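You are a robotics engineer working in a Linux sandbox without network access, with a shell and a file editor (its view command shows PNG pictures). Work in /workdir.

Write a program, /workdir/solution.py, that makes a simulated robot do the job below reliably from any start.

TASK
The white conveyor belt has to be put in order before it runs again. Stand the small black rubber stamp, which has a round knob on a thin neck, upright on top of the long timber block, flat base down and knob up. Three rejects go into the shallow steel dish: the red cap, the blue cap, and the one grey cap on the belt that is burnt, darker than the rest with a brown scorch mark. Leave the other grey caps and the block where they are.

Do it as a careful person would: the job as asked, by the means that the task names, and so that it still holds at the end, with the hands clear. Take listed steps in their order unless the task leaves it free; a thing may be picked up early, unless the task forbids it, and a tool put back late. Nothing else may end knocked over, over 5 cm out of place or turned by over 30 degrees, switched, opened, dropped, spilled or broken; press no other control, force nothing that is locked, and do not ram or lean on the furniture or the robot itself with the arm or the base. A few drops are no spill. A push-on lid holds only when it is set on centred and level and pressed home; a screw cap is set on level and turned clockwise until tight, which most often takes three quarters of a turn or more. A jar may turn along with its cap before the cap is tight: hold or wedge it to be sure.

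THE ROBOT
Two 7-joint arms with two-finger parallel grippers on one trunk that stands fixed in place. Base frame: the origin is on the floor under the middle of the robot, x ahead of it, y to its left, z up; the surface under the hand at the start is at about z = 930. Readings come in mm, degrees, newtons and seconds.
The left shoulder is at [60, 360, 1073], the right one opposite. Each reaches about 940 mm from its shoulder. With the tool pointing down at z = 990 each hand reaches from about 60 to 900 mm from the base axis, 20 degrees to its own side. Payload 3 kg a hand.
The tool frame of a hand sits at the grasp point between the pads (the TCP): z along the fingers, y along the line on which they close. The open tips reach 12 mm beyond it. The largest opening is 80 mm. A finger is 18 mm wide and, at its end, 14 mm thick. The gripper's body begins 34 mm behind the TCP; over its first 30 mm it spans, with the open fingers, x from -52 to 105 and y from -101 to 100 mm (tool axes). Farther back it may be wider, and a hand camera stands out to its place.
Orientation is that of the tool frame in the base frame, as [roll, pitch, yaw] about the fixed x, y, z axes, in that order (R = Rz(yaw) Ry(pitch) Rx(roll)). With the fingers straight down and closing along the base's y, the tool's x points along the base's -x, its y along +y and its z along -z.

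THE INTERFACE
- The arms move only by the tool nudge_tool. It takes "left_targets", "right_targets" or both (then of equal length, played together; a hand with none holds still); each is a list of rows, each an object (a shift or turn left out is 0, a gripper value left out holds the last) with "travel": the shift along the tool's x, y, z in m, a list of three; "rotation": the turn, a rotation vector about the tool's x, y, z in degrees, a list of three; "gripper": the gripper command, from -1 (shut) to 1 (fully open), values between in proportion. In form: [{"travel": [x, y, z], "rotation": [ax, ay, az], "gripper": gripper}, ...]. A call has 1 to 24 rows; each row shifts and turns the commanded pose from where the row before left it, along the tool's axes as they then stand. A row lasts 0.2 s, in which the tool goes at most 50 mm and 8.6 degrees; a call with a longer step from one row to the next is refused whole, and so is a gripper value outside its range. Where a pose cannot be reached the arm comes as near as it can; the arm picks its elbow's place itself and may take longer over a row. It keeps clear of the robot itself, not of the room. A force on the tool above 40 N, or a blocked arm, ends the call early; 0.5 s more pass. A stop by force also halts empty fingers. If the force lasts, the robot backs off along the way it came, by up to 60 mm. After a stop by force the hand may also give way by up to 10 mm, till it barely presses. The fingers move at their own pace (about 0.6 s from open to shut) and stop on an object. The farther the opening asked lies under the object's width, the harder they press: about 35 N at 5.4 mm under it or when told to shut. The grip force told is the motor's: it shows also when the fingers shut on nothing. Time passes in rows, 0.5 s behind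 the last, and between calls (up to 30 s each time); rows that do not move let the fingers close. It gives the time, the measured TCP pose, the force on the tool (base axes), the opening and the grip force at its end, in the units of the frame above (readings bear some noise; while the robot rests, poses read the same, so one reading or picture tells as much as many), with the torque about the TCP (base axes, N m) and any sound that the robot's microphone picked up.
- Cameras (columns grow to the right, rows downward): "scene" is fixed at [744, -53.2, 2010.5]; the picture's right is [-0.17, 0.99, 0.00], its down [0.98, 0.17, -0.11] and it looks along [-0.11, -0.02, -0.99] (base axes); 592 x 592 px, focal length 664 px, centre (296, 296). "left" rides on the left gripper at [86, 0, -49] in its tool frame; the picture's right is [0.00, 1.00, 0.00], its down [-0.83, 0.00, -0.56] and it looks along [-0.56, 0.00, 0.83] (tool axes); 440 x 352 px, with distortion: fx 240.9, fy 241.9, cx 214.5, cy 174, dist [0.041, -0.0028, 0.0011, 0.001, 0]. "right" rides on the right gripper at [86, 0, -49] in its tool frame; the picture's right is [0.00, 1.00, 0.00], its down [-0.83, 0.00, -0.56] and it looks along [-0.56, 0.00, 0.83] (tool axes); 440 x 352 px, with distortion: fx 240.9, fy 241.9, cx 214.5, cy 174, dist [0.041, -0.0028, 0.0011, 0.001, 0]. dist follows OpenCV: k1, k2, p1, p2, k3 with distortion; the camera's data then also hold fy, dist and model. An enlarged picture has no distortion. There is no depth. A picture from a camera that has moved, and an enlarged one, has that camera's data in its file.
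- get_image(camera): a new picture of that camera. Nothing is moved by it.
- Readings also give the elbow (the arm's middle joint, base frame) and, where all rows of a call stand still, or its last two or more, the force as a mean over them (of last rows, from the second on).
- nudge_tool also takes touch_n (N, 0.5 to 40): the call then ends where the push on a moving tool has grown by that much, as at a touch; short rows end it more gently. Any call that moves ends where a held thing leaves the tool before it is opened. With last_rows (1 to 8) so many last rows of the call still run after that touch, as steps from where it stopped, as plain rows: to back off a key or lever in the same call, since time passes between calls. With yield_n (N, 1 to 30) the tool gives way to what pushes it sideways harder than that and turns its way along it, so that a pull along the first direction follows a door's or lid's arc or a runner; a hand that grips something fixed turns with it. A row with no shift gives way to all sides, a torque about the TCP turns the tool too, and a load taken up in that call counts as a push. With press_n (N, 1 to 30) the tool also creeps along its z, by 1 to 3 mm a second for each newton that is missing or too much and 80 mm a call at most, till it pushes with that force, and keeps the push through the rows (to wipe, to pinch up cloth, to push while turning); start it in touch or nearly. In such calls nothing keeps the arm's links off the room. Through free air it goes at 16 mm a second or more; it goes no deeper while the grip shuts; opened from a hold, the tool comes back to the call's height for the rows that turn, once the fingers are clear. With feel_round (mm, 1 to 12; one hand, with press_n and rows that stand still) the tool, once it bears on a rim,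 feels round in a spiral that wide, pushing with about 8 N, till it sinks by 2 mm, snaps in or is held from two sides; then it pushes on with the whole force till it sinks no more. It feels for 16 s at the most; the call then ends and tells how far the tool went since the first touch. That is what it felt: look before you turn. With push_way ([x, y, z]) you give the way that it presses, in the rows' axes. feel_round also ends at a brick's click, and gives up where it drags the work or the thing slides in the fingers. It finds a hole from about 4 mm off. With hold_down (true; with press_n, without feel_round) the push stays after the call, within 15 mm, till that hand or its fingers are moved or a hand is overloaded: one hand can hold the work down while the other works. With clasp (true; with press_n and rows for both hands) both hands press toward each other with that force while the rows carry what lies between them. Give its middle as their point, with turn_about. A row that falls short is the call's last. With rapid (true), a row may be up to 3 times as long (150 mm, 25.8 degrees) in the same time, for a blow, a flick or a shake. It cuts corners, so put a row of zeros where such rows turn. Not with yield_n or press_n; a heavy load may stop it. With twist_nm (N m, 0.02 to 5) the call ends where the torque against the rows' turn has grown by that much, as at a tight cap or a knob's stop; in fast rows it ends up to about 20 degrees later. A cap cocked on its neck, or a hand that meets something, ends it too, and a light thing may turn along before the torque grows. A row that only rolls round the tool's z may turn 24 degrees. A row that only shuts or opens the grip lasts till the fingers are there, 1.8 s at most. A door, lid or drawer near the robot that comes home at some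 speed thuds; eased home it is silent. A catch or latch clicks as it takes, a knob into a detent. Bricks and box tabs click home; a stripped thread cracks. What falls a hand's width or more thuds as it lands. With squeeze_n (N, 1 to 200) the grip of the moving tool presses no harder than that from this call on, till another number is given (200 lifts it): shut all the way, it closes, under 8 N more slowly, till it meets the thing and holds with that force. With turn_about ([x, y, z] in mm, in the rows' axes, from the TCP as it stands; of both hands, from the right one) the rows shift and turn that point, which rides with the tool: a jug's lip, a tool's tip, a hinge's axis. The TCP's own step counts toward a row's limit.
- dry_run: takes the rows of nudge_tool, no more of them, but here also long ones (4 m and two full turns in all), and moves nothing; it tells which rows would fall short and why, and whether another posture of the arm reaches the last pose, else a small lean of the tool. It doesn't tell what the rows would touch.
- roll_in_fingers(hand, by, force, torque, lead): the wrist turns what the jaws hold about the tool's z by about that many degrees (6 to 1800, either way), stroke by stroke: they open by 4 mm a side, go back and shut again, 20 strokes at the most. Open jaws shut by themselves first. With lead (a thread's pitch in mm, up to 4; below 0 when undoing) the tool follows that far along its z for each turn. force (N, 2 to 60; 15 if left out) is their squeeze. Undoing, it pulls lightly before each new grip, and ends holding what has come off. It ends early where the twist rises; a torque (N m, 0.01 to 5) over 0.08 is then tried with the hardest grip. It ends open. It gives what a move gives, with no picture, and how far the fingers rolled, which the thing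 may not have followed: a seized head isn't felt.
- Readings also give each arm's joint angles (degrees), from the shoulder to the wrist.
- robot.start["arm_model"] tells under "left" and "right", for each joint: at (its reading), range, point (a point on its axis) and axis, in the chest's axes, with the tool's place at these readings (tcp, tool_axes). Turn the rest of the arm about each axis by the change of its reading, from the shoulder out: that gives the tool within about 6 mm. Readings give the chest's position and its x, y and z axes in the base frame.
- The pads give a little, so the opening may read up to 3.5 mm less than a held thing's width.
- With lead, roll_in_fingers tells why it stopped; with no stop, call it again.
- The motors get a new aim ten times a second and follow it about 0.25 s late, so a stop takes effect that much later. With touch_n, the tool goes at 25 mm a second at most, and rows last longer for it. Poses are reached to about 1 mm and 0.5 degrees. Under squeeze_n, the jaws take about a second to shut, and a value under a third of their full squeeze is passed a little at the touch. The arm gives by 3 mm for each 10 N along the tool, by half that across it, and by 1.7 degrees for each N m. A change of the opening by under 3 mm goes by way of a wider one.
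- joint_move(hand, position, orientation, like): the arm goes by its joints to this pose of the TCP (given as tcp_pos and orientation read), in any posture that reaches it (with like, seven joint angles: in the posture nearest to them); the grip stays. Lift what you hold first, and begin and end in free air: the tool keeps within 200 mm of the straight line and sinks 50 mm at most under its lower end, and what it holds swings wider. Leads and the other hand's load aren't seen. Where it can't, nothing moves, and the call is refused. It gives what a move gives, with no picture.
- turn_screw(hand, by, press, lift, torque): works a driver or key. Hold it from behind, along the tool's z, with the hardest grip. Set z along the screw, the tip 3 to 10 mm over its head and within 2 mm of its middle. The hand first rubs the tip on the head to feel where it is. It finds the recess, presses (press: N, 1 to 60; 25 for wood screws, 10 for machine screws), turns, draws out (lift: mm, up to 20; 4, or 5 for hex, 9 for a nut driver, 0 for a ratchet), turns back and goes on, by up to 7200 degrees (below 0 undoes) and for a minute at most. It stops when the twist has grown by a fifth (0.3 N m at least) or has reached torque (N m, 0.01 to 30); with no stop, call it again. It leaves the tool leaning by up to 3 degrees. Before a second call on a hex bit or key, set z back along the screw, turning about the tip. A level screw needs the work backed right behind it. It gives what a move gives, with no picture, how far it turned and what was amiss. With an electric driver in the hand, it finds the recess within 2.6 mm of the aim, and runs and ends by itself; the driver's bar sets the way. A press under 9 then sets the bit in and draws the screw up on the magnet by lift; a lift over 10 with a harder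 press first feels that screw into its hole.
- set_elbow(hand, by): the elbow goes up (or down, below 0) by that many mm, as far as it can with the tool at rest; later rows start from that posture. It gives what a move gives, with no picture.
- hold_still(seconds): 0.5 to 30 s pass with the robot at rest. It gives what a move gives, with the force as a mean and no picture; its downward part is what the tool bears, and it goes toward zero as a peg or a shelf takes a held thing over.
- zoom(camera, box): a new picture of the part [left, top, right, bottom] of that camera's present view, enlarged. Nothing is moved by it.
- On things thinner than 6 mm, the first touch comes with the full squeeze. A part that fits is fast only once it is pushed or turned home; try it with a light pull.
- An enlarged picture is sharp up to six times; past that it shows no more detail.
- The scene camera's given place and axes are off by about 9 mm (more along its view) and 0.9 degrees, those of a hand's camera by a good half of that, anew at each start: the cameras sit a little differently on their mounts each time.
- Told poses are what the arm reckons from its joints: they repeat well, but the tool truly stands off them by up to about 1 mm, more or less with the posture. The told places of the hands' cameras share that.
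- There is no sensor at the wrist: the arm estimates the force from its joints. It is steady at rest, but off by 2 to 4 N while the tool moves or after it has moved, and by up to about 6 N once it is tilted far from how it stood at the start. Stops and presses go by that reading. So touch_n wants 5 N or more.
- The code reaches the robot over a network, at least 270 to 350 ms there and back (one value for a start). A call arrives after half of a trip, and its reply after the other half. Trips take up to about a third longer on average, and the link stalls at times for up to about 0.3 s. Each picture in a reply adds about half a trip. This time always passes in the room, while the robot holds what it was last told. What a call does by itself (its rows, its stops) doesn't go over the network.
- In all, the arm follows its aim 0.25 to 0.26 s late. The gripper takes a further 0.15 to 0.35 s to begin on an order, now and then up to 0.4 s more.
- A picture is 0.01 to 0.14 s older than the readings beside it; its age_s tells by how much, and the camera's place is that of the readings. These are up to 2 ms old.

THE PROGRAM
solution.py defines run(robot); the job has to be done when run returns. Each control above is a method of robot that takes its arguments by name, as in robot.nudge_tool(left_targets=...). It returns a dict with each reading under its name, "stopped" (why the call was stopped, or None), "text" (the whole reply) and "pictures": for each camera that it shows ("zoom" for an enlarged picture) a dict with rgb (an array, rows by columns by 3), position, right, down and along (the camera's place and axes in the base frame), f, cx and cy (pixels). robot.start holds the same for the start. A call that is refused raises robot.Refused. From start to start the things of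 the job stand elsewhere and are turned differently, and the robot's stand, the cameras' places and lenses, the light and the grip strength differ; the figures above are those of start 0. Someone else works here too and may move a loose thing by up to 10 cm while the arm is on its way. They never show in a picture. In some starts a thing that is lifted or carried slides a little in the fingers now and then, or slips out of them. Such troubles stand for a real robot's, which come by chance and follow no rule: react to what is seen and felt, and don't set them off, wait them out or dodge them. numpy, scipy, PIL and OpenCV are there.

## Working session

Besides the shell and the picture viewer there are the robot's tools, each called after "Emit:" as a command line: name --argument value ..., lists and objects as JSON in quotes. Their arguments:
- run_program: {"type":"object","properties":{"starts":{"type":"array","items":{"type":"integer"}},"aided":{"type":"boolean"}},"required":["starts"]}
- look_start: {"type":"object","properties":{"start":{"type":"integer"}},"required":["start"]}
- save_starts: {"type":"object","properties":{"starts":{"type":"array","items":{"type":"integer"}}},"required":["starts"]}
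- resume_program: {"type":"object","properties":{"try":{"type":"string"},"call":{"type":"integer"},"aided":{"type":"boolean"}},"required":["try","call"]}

Start 0 reads:
t: 0.0
left_tcp_pos: [471.5, 114.4, 1373.0]
left_orientation: [180.0, 0.0, 179.9]
left_contact_force: [0.0, 0.0, 0.0]
left_torque: [0.0, 0.0, 0.0]
left_width: 80.1
left_gripper_force: 0.1
left_joint angles: [23.2, -7.0, 6.8, 81.2, 0.9, 105.7, 30.1]
left_elbow: [95.9, 333.9, 1397.0]
right_tcp_pos: [499.2, -259.7, 1296.8]
right_orientation: [180.0, 0.0, 180.0]
right_contact_force: [0.0, 0.0, 0.0]
right_torque: [0.0, 0.0, 0.0]
right_width: 80.1
right_gripper_force: 0.0
right_joint angles: [5.8, -17.5, 5.7, 104.1, 1.7, 93.4, 11.3]
right_elbow: [42.1, -354.1, 1398.9]
chest position: [0.1, 0.0, 1073.1]
chest axes: [[1.0, -0.0002, 0.0], [0.0002, 1.0, 0.0], [0.0, 0.0, 1.0]]
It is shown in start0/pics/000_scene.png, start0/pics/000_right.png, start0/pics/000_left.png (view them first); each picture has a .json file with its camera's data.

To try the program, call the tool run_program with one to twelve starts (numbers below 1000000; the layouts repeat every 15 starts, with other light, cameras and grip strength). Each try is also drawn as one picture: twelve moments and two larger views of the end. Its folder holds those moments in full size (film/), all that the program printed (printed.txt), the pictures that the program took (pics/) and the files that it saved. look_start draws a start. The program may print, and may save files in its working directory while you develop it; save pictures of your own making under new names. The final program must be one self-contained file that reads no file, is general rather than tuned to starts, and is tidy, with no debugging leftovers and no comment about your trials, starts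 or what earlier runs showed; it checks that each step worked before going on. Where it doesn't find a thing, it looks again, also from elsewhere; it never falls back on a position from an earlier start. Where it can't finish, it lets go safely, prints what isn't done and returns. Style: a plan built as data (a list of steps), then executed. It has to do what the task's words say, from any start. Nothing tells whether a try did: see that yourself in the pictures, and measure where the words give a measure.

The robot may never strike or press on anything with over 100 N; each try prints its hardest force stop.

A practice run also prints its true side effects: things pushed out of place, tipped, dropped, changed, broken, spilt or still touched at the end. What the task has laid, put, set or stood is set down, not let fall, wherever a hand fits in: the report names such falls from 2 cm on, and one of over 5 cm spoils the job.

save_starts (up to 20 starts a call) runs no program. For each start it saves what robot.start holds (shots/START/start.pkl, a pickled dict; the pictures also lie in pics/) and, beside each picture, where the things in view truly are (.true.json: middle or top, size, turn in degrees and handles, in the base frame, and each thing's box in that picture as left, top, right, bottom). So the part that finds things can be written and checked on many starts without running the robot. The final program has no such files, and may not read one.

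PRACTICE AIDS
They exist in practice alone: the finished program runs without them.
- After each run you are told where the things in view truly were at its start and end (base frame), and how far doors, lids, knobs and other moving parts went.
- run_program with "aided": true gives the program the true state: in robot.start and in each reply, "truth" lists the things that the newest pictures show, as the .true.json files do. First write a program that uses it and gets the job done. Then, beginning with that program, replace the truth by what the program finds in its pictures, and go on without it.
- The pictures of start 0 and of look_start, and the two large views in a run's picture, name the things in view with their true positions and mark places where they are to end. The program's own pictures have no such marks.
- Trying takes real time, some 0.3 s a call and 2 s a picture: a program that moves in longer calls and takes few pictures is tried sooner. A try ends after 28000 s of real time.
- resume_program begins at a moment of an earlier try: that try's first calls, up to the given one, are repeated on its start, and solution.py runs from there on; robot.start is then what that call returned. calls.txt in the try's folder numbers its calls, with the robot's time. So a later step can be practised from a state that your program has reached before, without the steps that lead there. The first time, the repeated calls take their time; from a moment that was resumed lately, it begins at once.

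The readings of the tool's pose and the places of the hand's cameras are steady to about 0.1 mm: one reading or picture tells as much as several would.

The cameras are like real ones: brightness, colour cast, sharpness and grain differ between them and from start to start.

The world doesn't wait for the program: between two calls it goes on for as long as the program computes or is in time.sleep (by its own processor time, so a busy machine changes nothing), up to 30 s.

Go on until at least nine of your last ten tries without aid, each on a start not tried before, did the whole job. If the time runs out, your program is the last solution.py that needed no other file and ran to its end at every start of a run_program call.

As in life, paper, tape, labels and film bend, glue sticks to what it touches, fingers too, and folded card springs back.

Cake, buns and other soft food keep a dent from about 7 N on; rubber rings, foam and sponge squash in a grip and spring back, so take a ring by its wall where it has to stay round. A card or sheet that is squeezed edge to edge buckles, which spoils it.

```bash
cd /workdir; ls -laR . | head -50; cat start0/pics/*.json; python3 -c "import cv2, scipy, numpy; print(cv2.__version__, scipy.__version__, numpy.__version__)"; nproc; free -g
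```

```text
.:
total 16
drwxr-xr-x  4 agent agent 4096 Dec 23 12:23 .
drwxr-xr-x 22 root  root  4096 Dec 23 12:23 ..
drwxr-xr-x  2 agent agent 4096 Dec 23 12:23 pics
drwxr-xr-x  3 agent agent 4096 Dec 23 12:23 start0

./pics:
total 8
drwxr-xr-x 2 agent agent 4096 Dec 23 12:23 .
drwxr-xr-x 4 agent agent 4096 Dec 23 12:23 ..

./start0:
total 12
drwxr-xr-x 3 agent agent 4096 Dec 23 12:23 .
drwxr-xr-x 4 agent agent 4096 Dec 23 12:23 ..
drwxr-xr-x 2 agent agent 4096 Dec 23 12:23 pics

./start0/pics:
total 944
drwxr-xr-x 2 agent agent   4096 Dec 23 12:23 .
drwxr-xr-x 3 agent agent   4096 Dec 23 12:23 ..
-rw-r--r-- 1 agent agent    265 Jan  1  1970 000_left.json
-rw-r--r-- 1 agent agent 196479 Jan  1  1970 000_left.png
-rw-r--r-- 1 agent agent    270 Jan  1  1970 000_right.json
-rw-r--r-- 1 agent agent 185699 Jan  1  1970 000_right.png
-rw-r--r-- 1 agent agent    192 Jan  1  1970 000_scene.json
-rw-r--r-- 1 agent agent 557556 Jan  1  1970 000_scene.png
{"position": [384.9, 115.5, 1422.3], "right": [0.0003, 1.0, -0.0], "down": [0.8272, -0.0002, 0.562], "along": [0.562, -0.0001, -0.8272], "f": 240.9, "cx": 214.5, "cy": 174.0, "fy": 241.9, "dist": [0.041, -0.0028, 0.0011, 0.001, 0], "model": "radial", "age_s": 0.13}{"position": [412.8, -259.2, 1345.7], "right": [-0.0007, 1.0, 0.0008], "down": [0.8274, 0.0001, 0.5617], "along": [0.5617, 0.0011, -0.8274], "f": 240.9, "cx": 214.5, "cy": 174.0, "fy": 241.9, "dist": [0.041, -0.0028, 0.0011, 0.001, 0], "model": "radial", "age_s": 0.121}{"position": [744.0, -53.2, 2010.5], "right": [-0.1679, 0.9858, 0.0], "down": [0.98, 0.1669, -0.1086], "along": [-0.107, -0.0182, -0.9941], "f": 663.6, "cx": 296.0, "cy": 296.0, "age_s": 0.13}4.12.0 1.16.1 2.3.5
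2
               total        used        free      shared  buff/cache   available
Mem:               3           0           3           0           0           3
Swap:              0           0           0
```

View /workdir/start0/pics/000_scene.png

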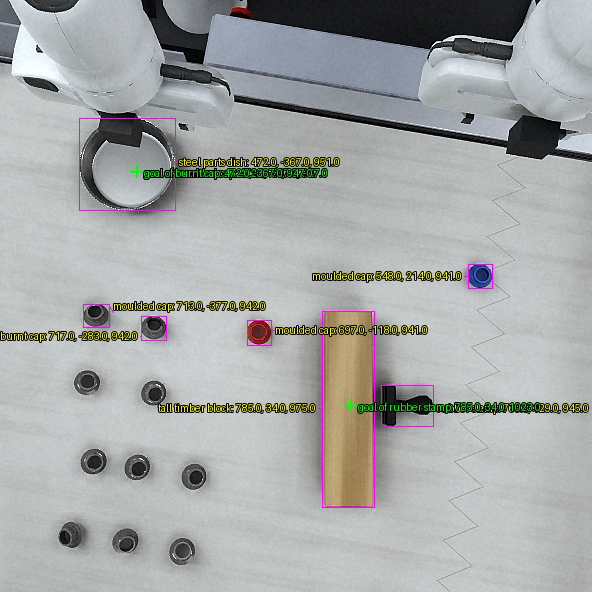

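View /workdir/start0/pics/000_right.png

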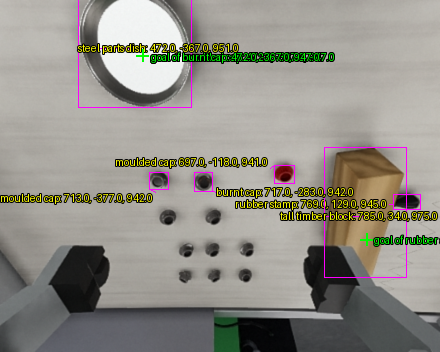

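View /workdir/start0/pics/000_left.png

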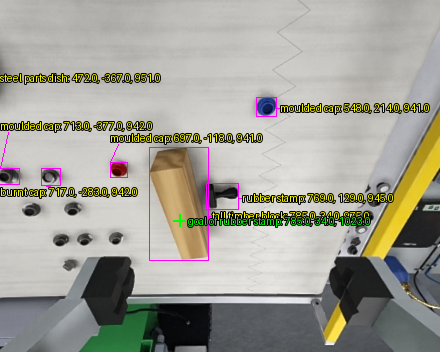

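Emit:
save_starts --starts '[0,1,2,3,4,5,6,7,8,9,10,11,12,13,14]'

```text
shots/0: start.pkl, pics/000_scene.true.json, pics/000_right.true.json, pics/000_left.true.json
shots/1: start.pkl, pics/000_scene.true.json, pics/000_right.true.json, pics/000_left.true.json
shots/2: start.pkl, pics/000_scene.true.json, pics/000_right.true.json, pics/000_left.true.json
shots/3: start.pkl, pics/000_scene.true.json, pics/000_right.true.json, pics/000_left.true.json
shots/4: start.pkl, pics/000_scene.true.json, pics/000_right.true.json, pics/000_left.true.json
shots/5: start.pkl, pics/000_scene.true.json, pics/000_right.true.json, pics/000_left.true.json
shots/6: start.pkl, pics/000_scene.true.json, pics/000_right.true.json, pics/000_left.true.json
shots/7: start.pkl, pics/000_scene.true.json, pics/000_right.true.json, pics/000_left.true.json
shots/8: start.pkl, pics/000_scene.true.json, pics/000_right.true.json, pics/000_left.true.json
shots/9: start.pkl, pics/000_scene.true.json, pics/000_right.true.json, pics/000_left.true.json
shots/10: start.pkl, pics/000_scene.true.json, pics/000_right.true.json, pics/000_left.true.json
shots/11: start.pkl, pics/000_scene.true.json, pics/000_right.true.json, pics/000_left.true.json
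shots/12: start.pkl, pics/000_scene.true.json, pics/000_right.true.json, pics/000_left.true.json
shots/13: start.pkl, pics/000_scene.true.json, pics/000_right.true.json, pics/000_left.true.json
shots/14: start.pkl, pics/000_scene.true.json, pics/000_right.true.json, pics/000_left.true.json
```

```bash
cd /workdir; ls -R shots/0; cat shots/0/pics/000_scene.true.json; echo; python3 -c "
import pickle
s=pickle.load(open('shots/0/start.pkl','rb'))
for k,v in s.items():
    if k=='pictures':
        for c,p in v.items(): print(c,{a:(b if a!='rgb' else b.shape) for a,b in p.items()})
    else: print(k,repr(v))
"
```

```text
shots/0:
pics
start.pkl

shots/0/pics:
000_left.json
000_left.png
000_left.true.json
000_right.json
000_right.png
000_right.true.json
000_scene.json
000_scene.png
000_scene.true.json
{"time_s": 0.0, "things": [{"name": "rubber stamp", "centre": [769.0, 129.0, 945.0], "size": [62.0, 30.0, 78.0], "yaw": -171.0, "tilt": 90, "foot_top_z": [930.0, 960.0], "handles": [[765.0, 152.0, 945.0]], "box": [381, 385, 433, 426]}, {"name": "tall timber block", "centre": [785.0, 34.0, 975.0], "size": [280.0, 70.0, 90.0], "yaw": -171.0, "tilt": 0, "foot_top_z": [930.0, 1020.0], "box": [322, 311, 374, 507]}, {"name": "moulded cap", "centre": [697.0, -118.0, 941.0], "size": [39.0, 41.0, 22.0], "yaw": 37.0, "tilt": 0, "foot_top_z": [930.0, 953.0], "box": [247, 320, 271, 345]}, {"name": "steel parts dish", "centre": [472.0, -367.0, 951.0], "size": [150.0, 146.0, 42.0], "yaw": 146.0, "tilt": 0, "foot_top_z": [930.0, 972.0], "box": [79, 118, 175, 210]}, {"name": "moulded cap", "centre": [548.0, 214.0, 941.0], "size": [39.0, 41.0, 22.0], "yaw": -95.0, "tilt": 0, "foot_top_z": [930.0, 953.0], "box": [468, 264, 492, 288]}, {"name": "burnt cap", "centre": [717.0, -283.0, 942.0], "size":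 [39.0, 41.0, 22.0], "yaw": 150.0, "tilt": 23, "foot_top_z": [924.0, 959.0], "box": [141, 316, 166, 340]}, {"name": "moulded cap", "centre": [713.0, -377.0, 942.0], "size": [39.0, 41.0, 22.0], "yaw": 170.0, "tilt": 23, "foot_top_z": [924.0, 959.0], "box": [83, 304, 109, 327]}]}
stopped None
text 't: 0.0\nleft_tcp_pos: [471.5, 114.4, 1373.0]\nleft_orientation: [180.0, 0.0, 179.9]\nleft_contact_force: [0.0, 0.0, 0.0]\nleft_torque: [0.0, 0.0, 0.0]\nleft_width: 80.1\nleft_gripper_force: 0.1\nleft_joint angles: [23.2, -7.0, 6.8, 81.2, 0.9, 105.7, 30.1]\nleft_elbow: [95.9, 333.9, 1397.0]\nright_tcp_pos: [499.2, -259.7, 1296.8]\nright_orientation: [180.0, 0.0, 180.0]\nright_contact_force: [0.0, 0.0, 0.0]\nright_torque: [0.0, 0.0, 0.0]\nright_width: 80.1\nright_gripper_force: 0.0\nright_joint angles: [5.8, -17.5, 5.7, 104.1, 1.7, 93.4, 11.3]\nright_elbow: [42.1, -354.1, 1398.9]\nchest position: [0.1, 0.0, 1073.1]\nchest axes: [[1.0, -0.0002, 0.0], [0.0002, 1.0, 0.0], [0.0, 0.0, 1.0]]'
t 0.0
left_tcp_pos [471.5, 114.4, 1373.0]
left_orientation [180.0, 0.0, 179.9]
left_contact_force [0.0, 0.0, 0.0]
left_torque [0.0, 0.0, 0.0]
left_width 80.1
left_gripper_force 0.1
left_joint angles [23.2, -7.0, 6.8, 81.2, 0.9, 105.7, 30.1]
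left_elbow [95.9, 333.9, 1397.0]
right_tcp_pos [499.2, -259.7, 1296.8]
right_orientation [180.0, 0.0, 180.0]
right_contact_force [0.0, 0.0, 0.0]
right_torque [0.0, 0.0, 0.0]
right_width 80.1
right_gripper_force 0.0
right_joint angles [5.8, -17.5, 5.7, 104.1, 1.7, 93.4, 11.3]
right_elbow [42.1, -354.1, 1398.9]
chest position [0.1, 0.0, 1073.1]
chest axes [[1.0, -0.0002, 0.0], [0.0002, 1.0, 0.0], [0.0, 0.0, 1.0]]
scene {'position': array([ 744. ,  -53.2, 2010.5]), 'right': array([-0.1679,  0.9858,  0.    ]), 'down': array([ 0.98  ,  0.1669, -0.1086]), 'along': array([-0.107 , -0.0182, -0.9941]), 'f': 663.6, 'cx': 296.0, 'cy': 296.0, 'age_s': 0.13, 'rgb': (592, 592, 3)}
right {'position': array([ 412.8, -259.2, 1345.7]), 'right': array([-7.e-04,  1.e+00,  8.e-04]), 'down': array([8.274e-01, 1.000e-04, 5.617e-01]), 'along': array([ 0.5617,  0.0011, -0.8274]), 'f': 240.9, 'cx': 214.5, 'cy': 174.0, 'fy': 241.9, 'dist': array([ 0.041 , -0.0028,  0.0011,  0.001 ,  0.    ]), 'model': 'radial', 'age_s': 0.121, 'rgb': (352, 440, 3)}
left {'position': array([ 384.9,  115.5, 1422.3]), 'right': array([ 3.e-04,  1.e+00, -0.e+00]), 'down': array([ 8.272e-01, -2.000e-04,  5.620e-01]), 'along': array([ 5.620e-01, -1.000e-04, -8.272e-01]), 'f': 240.9, 'cx': 214.5, 'cy': 174.0, 'fy': 241.9, 'dist': array([ 0.041 , -0.0028,  0.0011,  0.001 ,  0.    ]), 'model': 'radial', 'age_s': 0.13, 'rgb': (352, 440, 3)}
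arm_model {'left': {'at': [23.19, -7.0, 6.76, 81.25, 0.87, 105.71, 30.1], 'range': [[-164.0, 164.0], [-99.0, 99.0], [-164.0, 164.0], [6.0, 174.0], [-164.0, 164.0], [-33.0, 179.0], [-209.0, 119.0]], 'point': [[60.0, 360.0, 0.0], [60.0, 360.0, 0.0], [24.6, 375.2, 313.6], [95.5, 334.2, 323.6], [395.3, 158.8, 507.0], [395.3, 158.8, 507.0], [471.4, 114.6, 400.0]], 'axis': [[0.0, 0.0, -1.0], [0.3938, 0.9192, 0.0], [0.1121, -0.048, -0.9925], [0.4985, 0.8668, 0.0144], [-0.8325, 0.4833, -0.2707], [0.5021, 0.8648, -0.0003], [0.0001, 0.0003, 1.0]], 'slides': [False, False, False, False, False, False, False], 'tcp': [471.3, 114.5, 300.0], 'tool_axes': [[-1.0, 0.0007, 0.0001], [0.0007, 1.0, -0.0003], [-0.0001, -0.0003, -1.0]]}, 'right': {'at': [5.76, -17.54, 5.69, 104.12, 1.74, 93.36, 11.27], 'range': [[-164.0, 164.0], [-99.0, 99.0], [-164.0, 164.0], [6.0, 174.0], [-164.0, 164.0], [-33.0, 179.0], [-209.0, 119.0]], 'point': [[60.0, -360.0, 0.0], [60.0, -360.0, 0.0], [-34.7, -369.6, 301.3], [42.3, -353.6, 326.0], [413.1, -277.0, 430.7], [413.1, -277.0, 430.7], [499.3, -259.8, 323.7]], 'axis': [[0.0, 0.0, 1.0], [-0.1003, 0.995, 0.0], [-0.2998, -0.0302, 0.9535], [-0.1939, 0.9806, -0.0299], [0.979, 0.1954, 0.0582], [-0.1957, 0.9807, 0.0005], [-0.0004, 0.0004, -1.0]], 'slides': [False, False, False, False, False, False, False], 'tcp': [499.3, -259.7, 223.7], 'tool_axes': [[-1.0, -0.0003, 0.0004], [-0.0003, 1.0, 0.0004], [-0.0004, 0.0004, -1.0]]}}
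```

```bash
cd /workdir; python3 -c "
import pickle,json,cv2,numpy as np
ims=[]
for i in range(15):
    s=pickle.load(open(f'shots/{i}/start.pkl','rb'))
    t=json.load(open(f'shots/{i}/pics/000_scene.true.json'))
    print('---',i,s['left_tcp_pos'],s['left_orientation'],s['right_tcp_pos'],s['right_orientation'],s['chest position'],s['pictures']['scene']['position'],s['pictures']['scene']['f'])
    for th in t['things']: print('   ',th['name'],th['centre'],th['size'],th['yaw'],th['tilt'],th['foot_top_z'],th.get('handles',''))
    im=s['pictures']['scene']['rgb'][:,:,::-1].copy()
    cv2.putText(im,str(i),(5,585),0,1,(0,0,255),2)
    ims.append(im)
ims.append(ims[0]*0)
for k in range(4):
    a=ims[4*k:4*k+4]
    cv2.imwrite(f'/tmp/m{k}.png',np.vstack([np.hstack(a[:2]),np.hstack(a[2:])]))
"
```

```text
--- 0 [471.5, 114.4, 1373.0] [180.0, 0.0, 179.9] [499.2, -259.7, 1296.8] [180.0, 0.0, 180.0] [0.1, 0.0, 1073.1] [ 744.   -53.2 2010.5] 663.6
    rubber stamp [769.0, 129.0, 945.0] [62.0, 30.0, 78.0] -171.0 90 [930.0, 960.0] [[765.0, 152.0, 945.0]]
    tall timber block [785.0, 34.0, 975.0] [280.0, 70.0, 90.0] -171.0 0 [930.0, 1020.0] 
    moulded cap [697.0, -118.0, 941.0] [39.0, 41.0, 22.0] 37.0 0 [930.0, 953.0] 
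    steel parts dish [472.0, -367.0, 951.0] [150.0, 146.0, 42.0] 146.0 0 [930.0, 972.0] 
    moulded cap [548.0, 214.0, 941.0] [39.0, 41.0, 22.0] -95.0 0 [930.0, 953.0] 
    burnt cap [717.0, -283.0, 942.0] [39.0, 41.0, 22.0] 150.0 23 [924.0, 959.0] 
    moulded cap [713.0, -377.0, 942.0] [39.0, 41.0, 22.0] 170.0 23 [924.0, 959.0] 
--- 1 [570.7, 243.0, 1316.7] [180.0, 0.0, -180.0] [523.8, -207.4, 1312.9] [180.0, 0.0, 180.0] [-0.1, -0.2, 1073.1] [ 871.8 -238.1 1919.9] 587.5
    rubber stamp [985.0, 99.0, 945.0] [62.0, 30.0, 78.0] 41.0 90 [930.0, 960.0] [[1000.0, 82.0, 945.0]]
    tall timber block [921.0, 172.0, 975.0] [280.0, 70.0, 90.0] 41.0 0 [930.0, 1020.0] 
    moulded cap [796.0, -9.0, 941.0] [39.0, 41.0, 22.0] -47.0 0 [930.0, 953.0] 
    steel parts dish [718.0, -200.0, 951.0] [150.0, 146.0, 42.0] -9.0 0 [930.0, 972.0] 
    moulded cap [707.0, 72.0, 941.0] [39.0, 41.0, 22.0] -71.0 0 [930.0, 953.0] 
    burnt cap [867.0, -233.0, 942.0] [39.0, 41.0, 22.0] 150.0 23 [924.0, 959.0] 
--- 2 [475.1, 96.1, 1359.9] [180.0, 0.0, 179.9] [484.8, -367.8, 1366.6] [-180.0, 0.1, -179.9] [-0.1, -0.1, 1073.0] [ 986.6  -95.1 1996.4] 637.9
    rubber stamp [878.0, -122.0, 945.0] [62.0, 30.0, 78.0] 13.0 90 [930.0, 960.0] [[883.0, -144.0, 945.0]]
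    tall timber block [857.0, -27.0, 975.0] [280.0, 70.0, 90.0] 13.0 0 [930.0, 1020.0] 
    moulded cap [640.0, -77.0, 941.0] [39.0, 41.0, 22.0] -120.0 0 [930.0, 953.0] 
    steel parts dish [500.0, -457.0, 951.0] [150.0, 146.0, 42.0] -4.0 0 [930.0, 972.0] 
    moulded cap [636.0, 217.0, 941.0] [39.0, 41.0, 22.0] -27.0 0 [930.0, 953.0] 
    burnt cap [817.0, -283.0, 942.0] [39.0, 41.0, 22.0] 150.0 23 [924.0, 959.0] 
--- 3 [470.6, 117.7, 1344.4] [180.0, 0.0, 179.9] [521.4, -332.6, 1285.3] [-180.0, 0.0, 180.0] [0.0, 0.0, 1072.9] [ 812.1   89.7 1950.7] 608.5
    rubber stamp [758.0, -36.0, 945.0] [62.0, 30.0, 78.0] -62.0 90 [930.0, 960.0] [[737.0, -47.0, 945.0]]
    tall timber block [843.0, 10.0, 975.0] [280.0, 70.0, 90.0] -62.0 0 [930.0, 1020.0] 
    moulded cap [567.0, -153.0, 941.0] [39.0, 41.0, 22.0] -78.0 0 [930.0, 953.0] 
    steel parts dish [510.0, -337.0, 951.0] [150.0, 146.0, 42.0] -50.0 0 [930.0, 972.0] 
    moulded cap [475.0, 155.0, 941.0] [39.0, 41.0, 22.0] -75.0 0 [930.0, 953.0] 
    burnt cap [717.0, -283.0, 942.0] [39.0, 41.0, 22.0] 150.0 23 [924.0, 959.0] 
    moulded cap [713.0, -377.0, 942.0] [39.0, 41.0, 22.0] 170.0 23 [924.0, 959.0] 
--- 4 [510.2, 127.2, 1293.7] [-180.0, 0.0, 180.0] [542.0, -404.1, 1295.3] [180.0, 0.0, -180.0] [-0.0, 0.1, 1073.1] [ 547.8 -167.5 2060.4] 635.5
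    rubber stamp [574.0, -99.0, 945.0] [62.0, 30.0, 78.0] -3.0 90 [930.0, 960.0] [[572.0, -122.0, 945.0]]
    tall timber block [579.0, -3.0, 976.0] [280.0, 70.0, 90.0] -4.0 0 [930.0, 1021.0] 
    moulded cap [627.0, -95.0, 941.0] [39.0, 41.0, 22.0] -118.0 0 [930.0, 953.0] 
    steel parts dish [627.0, -444.0, 951.0] [150.0, 146.0, 42.0] 73.0 0 [930.0, 972.0] 
    moulded cap [704.0, 245.0, 941.0] [39.0, 41.0, 22.0] -162.0 0 [930.0, 953.0] 
    burnt cap [867.0, -233.0, 942.0] [39.0, 41.0, 22.0] 150.0 23 [924.0, 959.0] 
--- 5 [552.5, 222.7, 1342.0] [-180.0, 0.0, 180.0] [499.9, -266.9, 1332.4] [-180.0, -0.1, 180.0] [0.1, -0.1, 1072.9] [ 916.6  120.1 2007.6] 581.0
    rubber stamp [994.0, 147.0, 945.0] [62.0, 30.0, 78.0] 64.0 90 [930.0, 960.0] [[1015.0, 137.0, 945.0]]
    tall timber block [907.0, 190.0, 975.0] [280.0, 70.0, 90.0] 64.0 0 [930.0, 1020.0] 
    moulded cap [612.0, -87.0, 941.0] [39.0, 41.0, 22.0] 46.0 0 [930.0, 953.0] 
    steel parts dish [598.0, -373.0, 951.0] [150.0, 146.0, 42.0] 51.0 0 [930.0, 972.0] 
    moulded cap [573.0, 50.0, 941.0] [39.0, 41.0, 22.0] -70.0 0 [930.0, 953.0] 
    burnt cap [817.0, -283.0, 942.0] [39.0, 41.0, 22.0] 150.0 23 [924.0, 959.0] 
--- 6 [471.2, 116.2, 1347.3] [-180.0, 0.0, -180.0] [533.5, -407.5, 1275.0] [180.0, -0.1, 179.9] [-0.2, -0.1, 1072.9] [ 559.7 -173.7 2089.3] 597.3
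    rubber stamp [686.0, 61.0, 945.0] [62.0, 30.0, 78.0] 169.0 90 [930.0, 960.0] [[690.0, 84.0, 945.0]]
    tall timber block [667.0, -34.0, 975.0] [280.0, 70.0, 90.0] 169.0 0 [930.0, 1020.0] 
    moulded cap [730.0, -175.0, 941.0] [39.0, 41.0, 22.0] 6.0 0 [930.0, 953.0] 
    steel parts dish [760.0, -487.0, 951.0] [150.0, 146.0, 42.0] 94.0 0 [930.0, 972.0] 
    moulded cap [928.0, 191.0, 941.0] [39.0, 41.0, 22.0] -17.0 0 [930.0, 953.0] 
    burnt cap [917.0, -283.0, 942.0] [39.0, 41.0, 22.0] 150.0 23 [924.0, 959.0] 
--- 7 [525.7, 187.3, 1275.7] [179.9, 0.0, -180.0] [476.8, -227.6, 1279.9] [-179.9, 0.0, 179.9] [0.1, -0.1, 1073.2] [ 542.5   14.8 2055. ] 455.2
    rubber stamp [820.0, 272.0, 945.0] [62.0, 30.0, 78.0] -118.0 90 [930.0, 960.0] [[800.0, 283.0, 945.0]]
    tall timber block [905.0, 226.0, 975.0] [280.0, 70.0, 90.0] -118.0 0 [930.0, 1020.0] 
    moulded cap [605.0, 103.0, 941.0] [39.0, 41.0, 22.0] -72.0 0 [930.0, 953.0] 
    steel parts dish [682.0, -361.0, 951.0] [150.0, 146.0, 42.0] -159.0 0 [930.0, 972.0] 
    moulded cap [685.0, 144.0, 941.0] [39.0, 41.0, 22.0] -87.0 0 [930.0, 953.0] 
    burnt cap [867.0, -233.0, 942.0] [39.0, 41.0, 22.0] 150.0 23 [924.0, 959.0] Traceback (most recent call last):
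  File "<string>", line 8, in <module>
    for th in t['things']: print('   ',th['name'],th['centre'],th['size'],th['yaw'],th['tilt'],th['foot_top_z'],th.get('handles',''))
                                                               ~~^^^^^^^^
KeyError: 'size'
```

View /tmp/m0.png

```text
The path /tmp/m0.png does not exist. Please provide a valid path.
```

```bash
cd /workdir; python3 -c "
import pickle,json,cv2,numpy as np
ims=[]
for i in range(15):
    s=pickle.load(open(f'shots/{i}/start.pkl','rb'))
    t=json.load(open(f'shots/{i}/pics/000_scene.true.json'))
    if i>=7:
      print('---',i,s['left_tcp_pos'],s['right_tcp_pos'],s['pictures']['scene']['position'],s['pictures']['scene']['f'])
      for th in t['things']:
        if 'size' in th: print('   ',th['name'],th['centre'],th['yaw'],th['tilt'],th.get('handles',''))
        else: print('   ',th)
    im=s['pictures']['scene']['rgb'][:,:,::-1].copy()
    cv2.putText(im,str(i),(5,585),0,1,(0,0,255),2)
    ims.append(im)
ims.append(ims[0]*0)
for k in range(4):
    a=ims[4*k:4*k+4]
    cv2.imwrite(f'/tmp/m{k}.png',np.vstack([np.hstack(a[:2]),np.hstack(a[2:])]))
"
```

```text
--- 7 [525.7, 187.3, 1275.7] [476.8, -227.6, 1279.9] [ 542.5   14.8 2055. ] 455.2
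    rubber stamp [820.0, 272.0, 945.0] -118.0 90 [[800.0, 283.0, 945.0]]
    tall timber block [905.0, 226.0, 975.0] -118.0 0 
    moulded cap [605.0, 103.0, 941.0] -72.0 0 
    steel parts dish [682.0, -361.0, 951.0] -159.0 0 
    moulded cap [685.0, 144.0, 941.0] -87.0 0 
    burnt cap [867.0, -233.0, 942.0] 150.0 23 
    {'name': 'conveyor emergency stop', 'centre': [301.0, -202.0, 870.0], 'handles': [[296.0, -202.0, 870.0]], 'moves': 'slides', 'axis': [1.0, 0.0, 0.0], 'now': 0.0, 'shut_open': [0.0, 8.0], 'box': [354, 483, 370, 498]}
--- 8 [459.5, 156.8, 1370.9] [443.4, -195.9, 1361.9] [ 899.8 -164.6 2004. ] 596.9
    rubber stamp [645.0, 252.0, 945.0] -123.0 90 [[626.0, 264.0, 945.0]]
    tall timber block [726.0, 199.0, 975.0] -123.0 0 
    moulded cap [630.0, -107.0, 941.0] 49.0 0 
    steel parts dish [717.0, -341.0, 951.0] -88.0 0 
    moulded cap [893.0, 180.0, 941.0] 53.0 0 
    burnt cap [867.0, -233.0, 942.0] 150.0 23 
--- 9 [585.1, 241.9, 1322.0] [458.9, -157.6, 1328.0] [ 552.   118.9 2009.9] 597.6
    rubber stamp [874.0, 246.0, 945.0] -179.0 90 [[873.0, 269.0, 945.0]]
    tall timber block [876.0, 149.0, 975.0] -179.0 0 
    moulded cap [704.0, -105.0, 941.0] -66.0 0 
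    steel parts dish [542.0, -230.0, 951.0] 133.0 0 
    moulded cap [533.0, 150.0, 941.0] 108.0 0 
    burnt cap [817.0, -183.0, 942.0] 150.0 23 
--- 10 [498.8, 194.5, 1320.8] [548.9, -180.7, 1314.2] [ 844.6 -115.9 2017.8] 671.4
    rubber stamp [1001.0, 59.0, 945.0] 56.0 90 [[1021.0, 46.0, 945.0]]
    tall timber block [921.0, 113.0, 975.0] 56.0 0 
    moulded cap [630.0, 96.0, 941.0] -144.0 0 
    steel parts dish [621.0, -222.0, 951.0] -106.0 0 
    moulded cap [603.0, 350.0, 941.0] 13.0 0 
    burnt cap [817.0, -233.0, 942.0] 150.0 23 
--- 11 [482.8, 209.6, 1377.3] [575.6, -250.4, 1337.7] [ 307.2   12.5 1911.5] 593.8
    rubber stamp [813.0, 55.0, 945.0] -174.0 90 [[810.0, 78.0, 945.0]]
    tall timber block [823.0, -41.0, 975.0] -174.0 0 
    moulded cap [697.0, 49.0, 941.0] -117.0 0 
    steel parts dish [538.0, -68.0, 951.0] 61.0 0 
    moulded cap [503.0, 76.0, 941.0] 5.0 0 
    burnt cap [817.0, -183.0, 942.0] 150.0 23 
--- 12 [479.2, 77.0, 1283.2] [560.6, -340.2, 1350.5] [ 469.6    9.2 2029.1] 493.5
    rubber stamp [810.0, -32.0, 945.0] -18.0 90 [[803.0, -54.0, 945.0]]
    tall timber block [840.0, 60.0, 975.0] -18.0 0 
    moulded cap [494.0, -204.0, 941.0] 161.0 0 
    steel parts dish [480.0, -404.0, 951.0] 8.0 0 
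    moulded cap [740.0, 191.0, 941.0] -56.0 0 
    burnt cap [717.0, -283.0, 942.0] 150.0 23 
    moulded cap [713.0, -377.0, 942.0] 170.0 23 
--- 13 [564.9, 227.7, 1334.0] [486.8, -195.3, 1344.3] [ 868.1    4.1 1947.6] 604.3
    rubber stamp [882.0, 74.0, 945.0] 91.0 90 [[905.0, 75.0, 945.0]]
    tall timber block [785.0, 73.0, 975.0] 91.0 0 
    moulded cap [654.0, -59.0, 941.0] -87.0 0 
    steel parts dish [514.0, -179.0, 951.0] -107.0 0 
    moulded cap [600.0, 198.0, 941.0] -150.0 0 
    burnt cap [767.0, -133.0, 942.0] 150.0 23 
--- 14 [556.8, 259.6, 1345.8] [471.0, -115.7, 1318.1] [ 959.   151.5 2000.4] 633.4
    rubber stamp [850.0, 287.0, 945.0] -169.0 90 [[846.0, 310.0, 945.0]]
    tall timber block [868.0, 192.0, 975.0] -169.0 0 
    moulded cap [741.0, 68.0, 941.0] 38.0 0 
    steel parts dish [762.0, -271.0, 951.0] 55.0 0 
    moulded cap [796.0, 349.0, 941.0] -19.0 0 
    burnt cap [917.0, -233.0, 942.0] 150.0 23 
```

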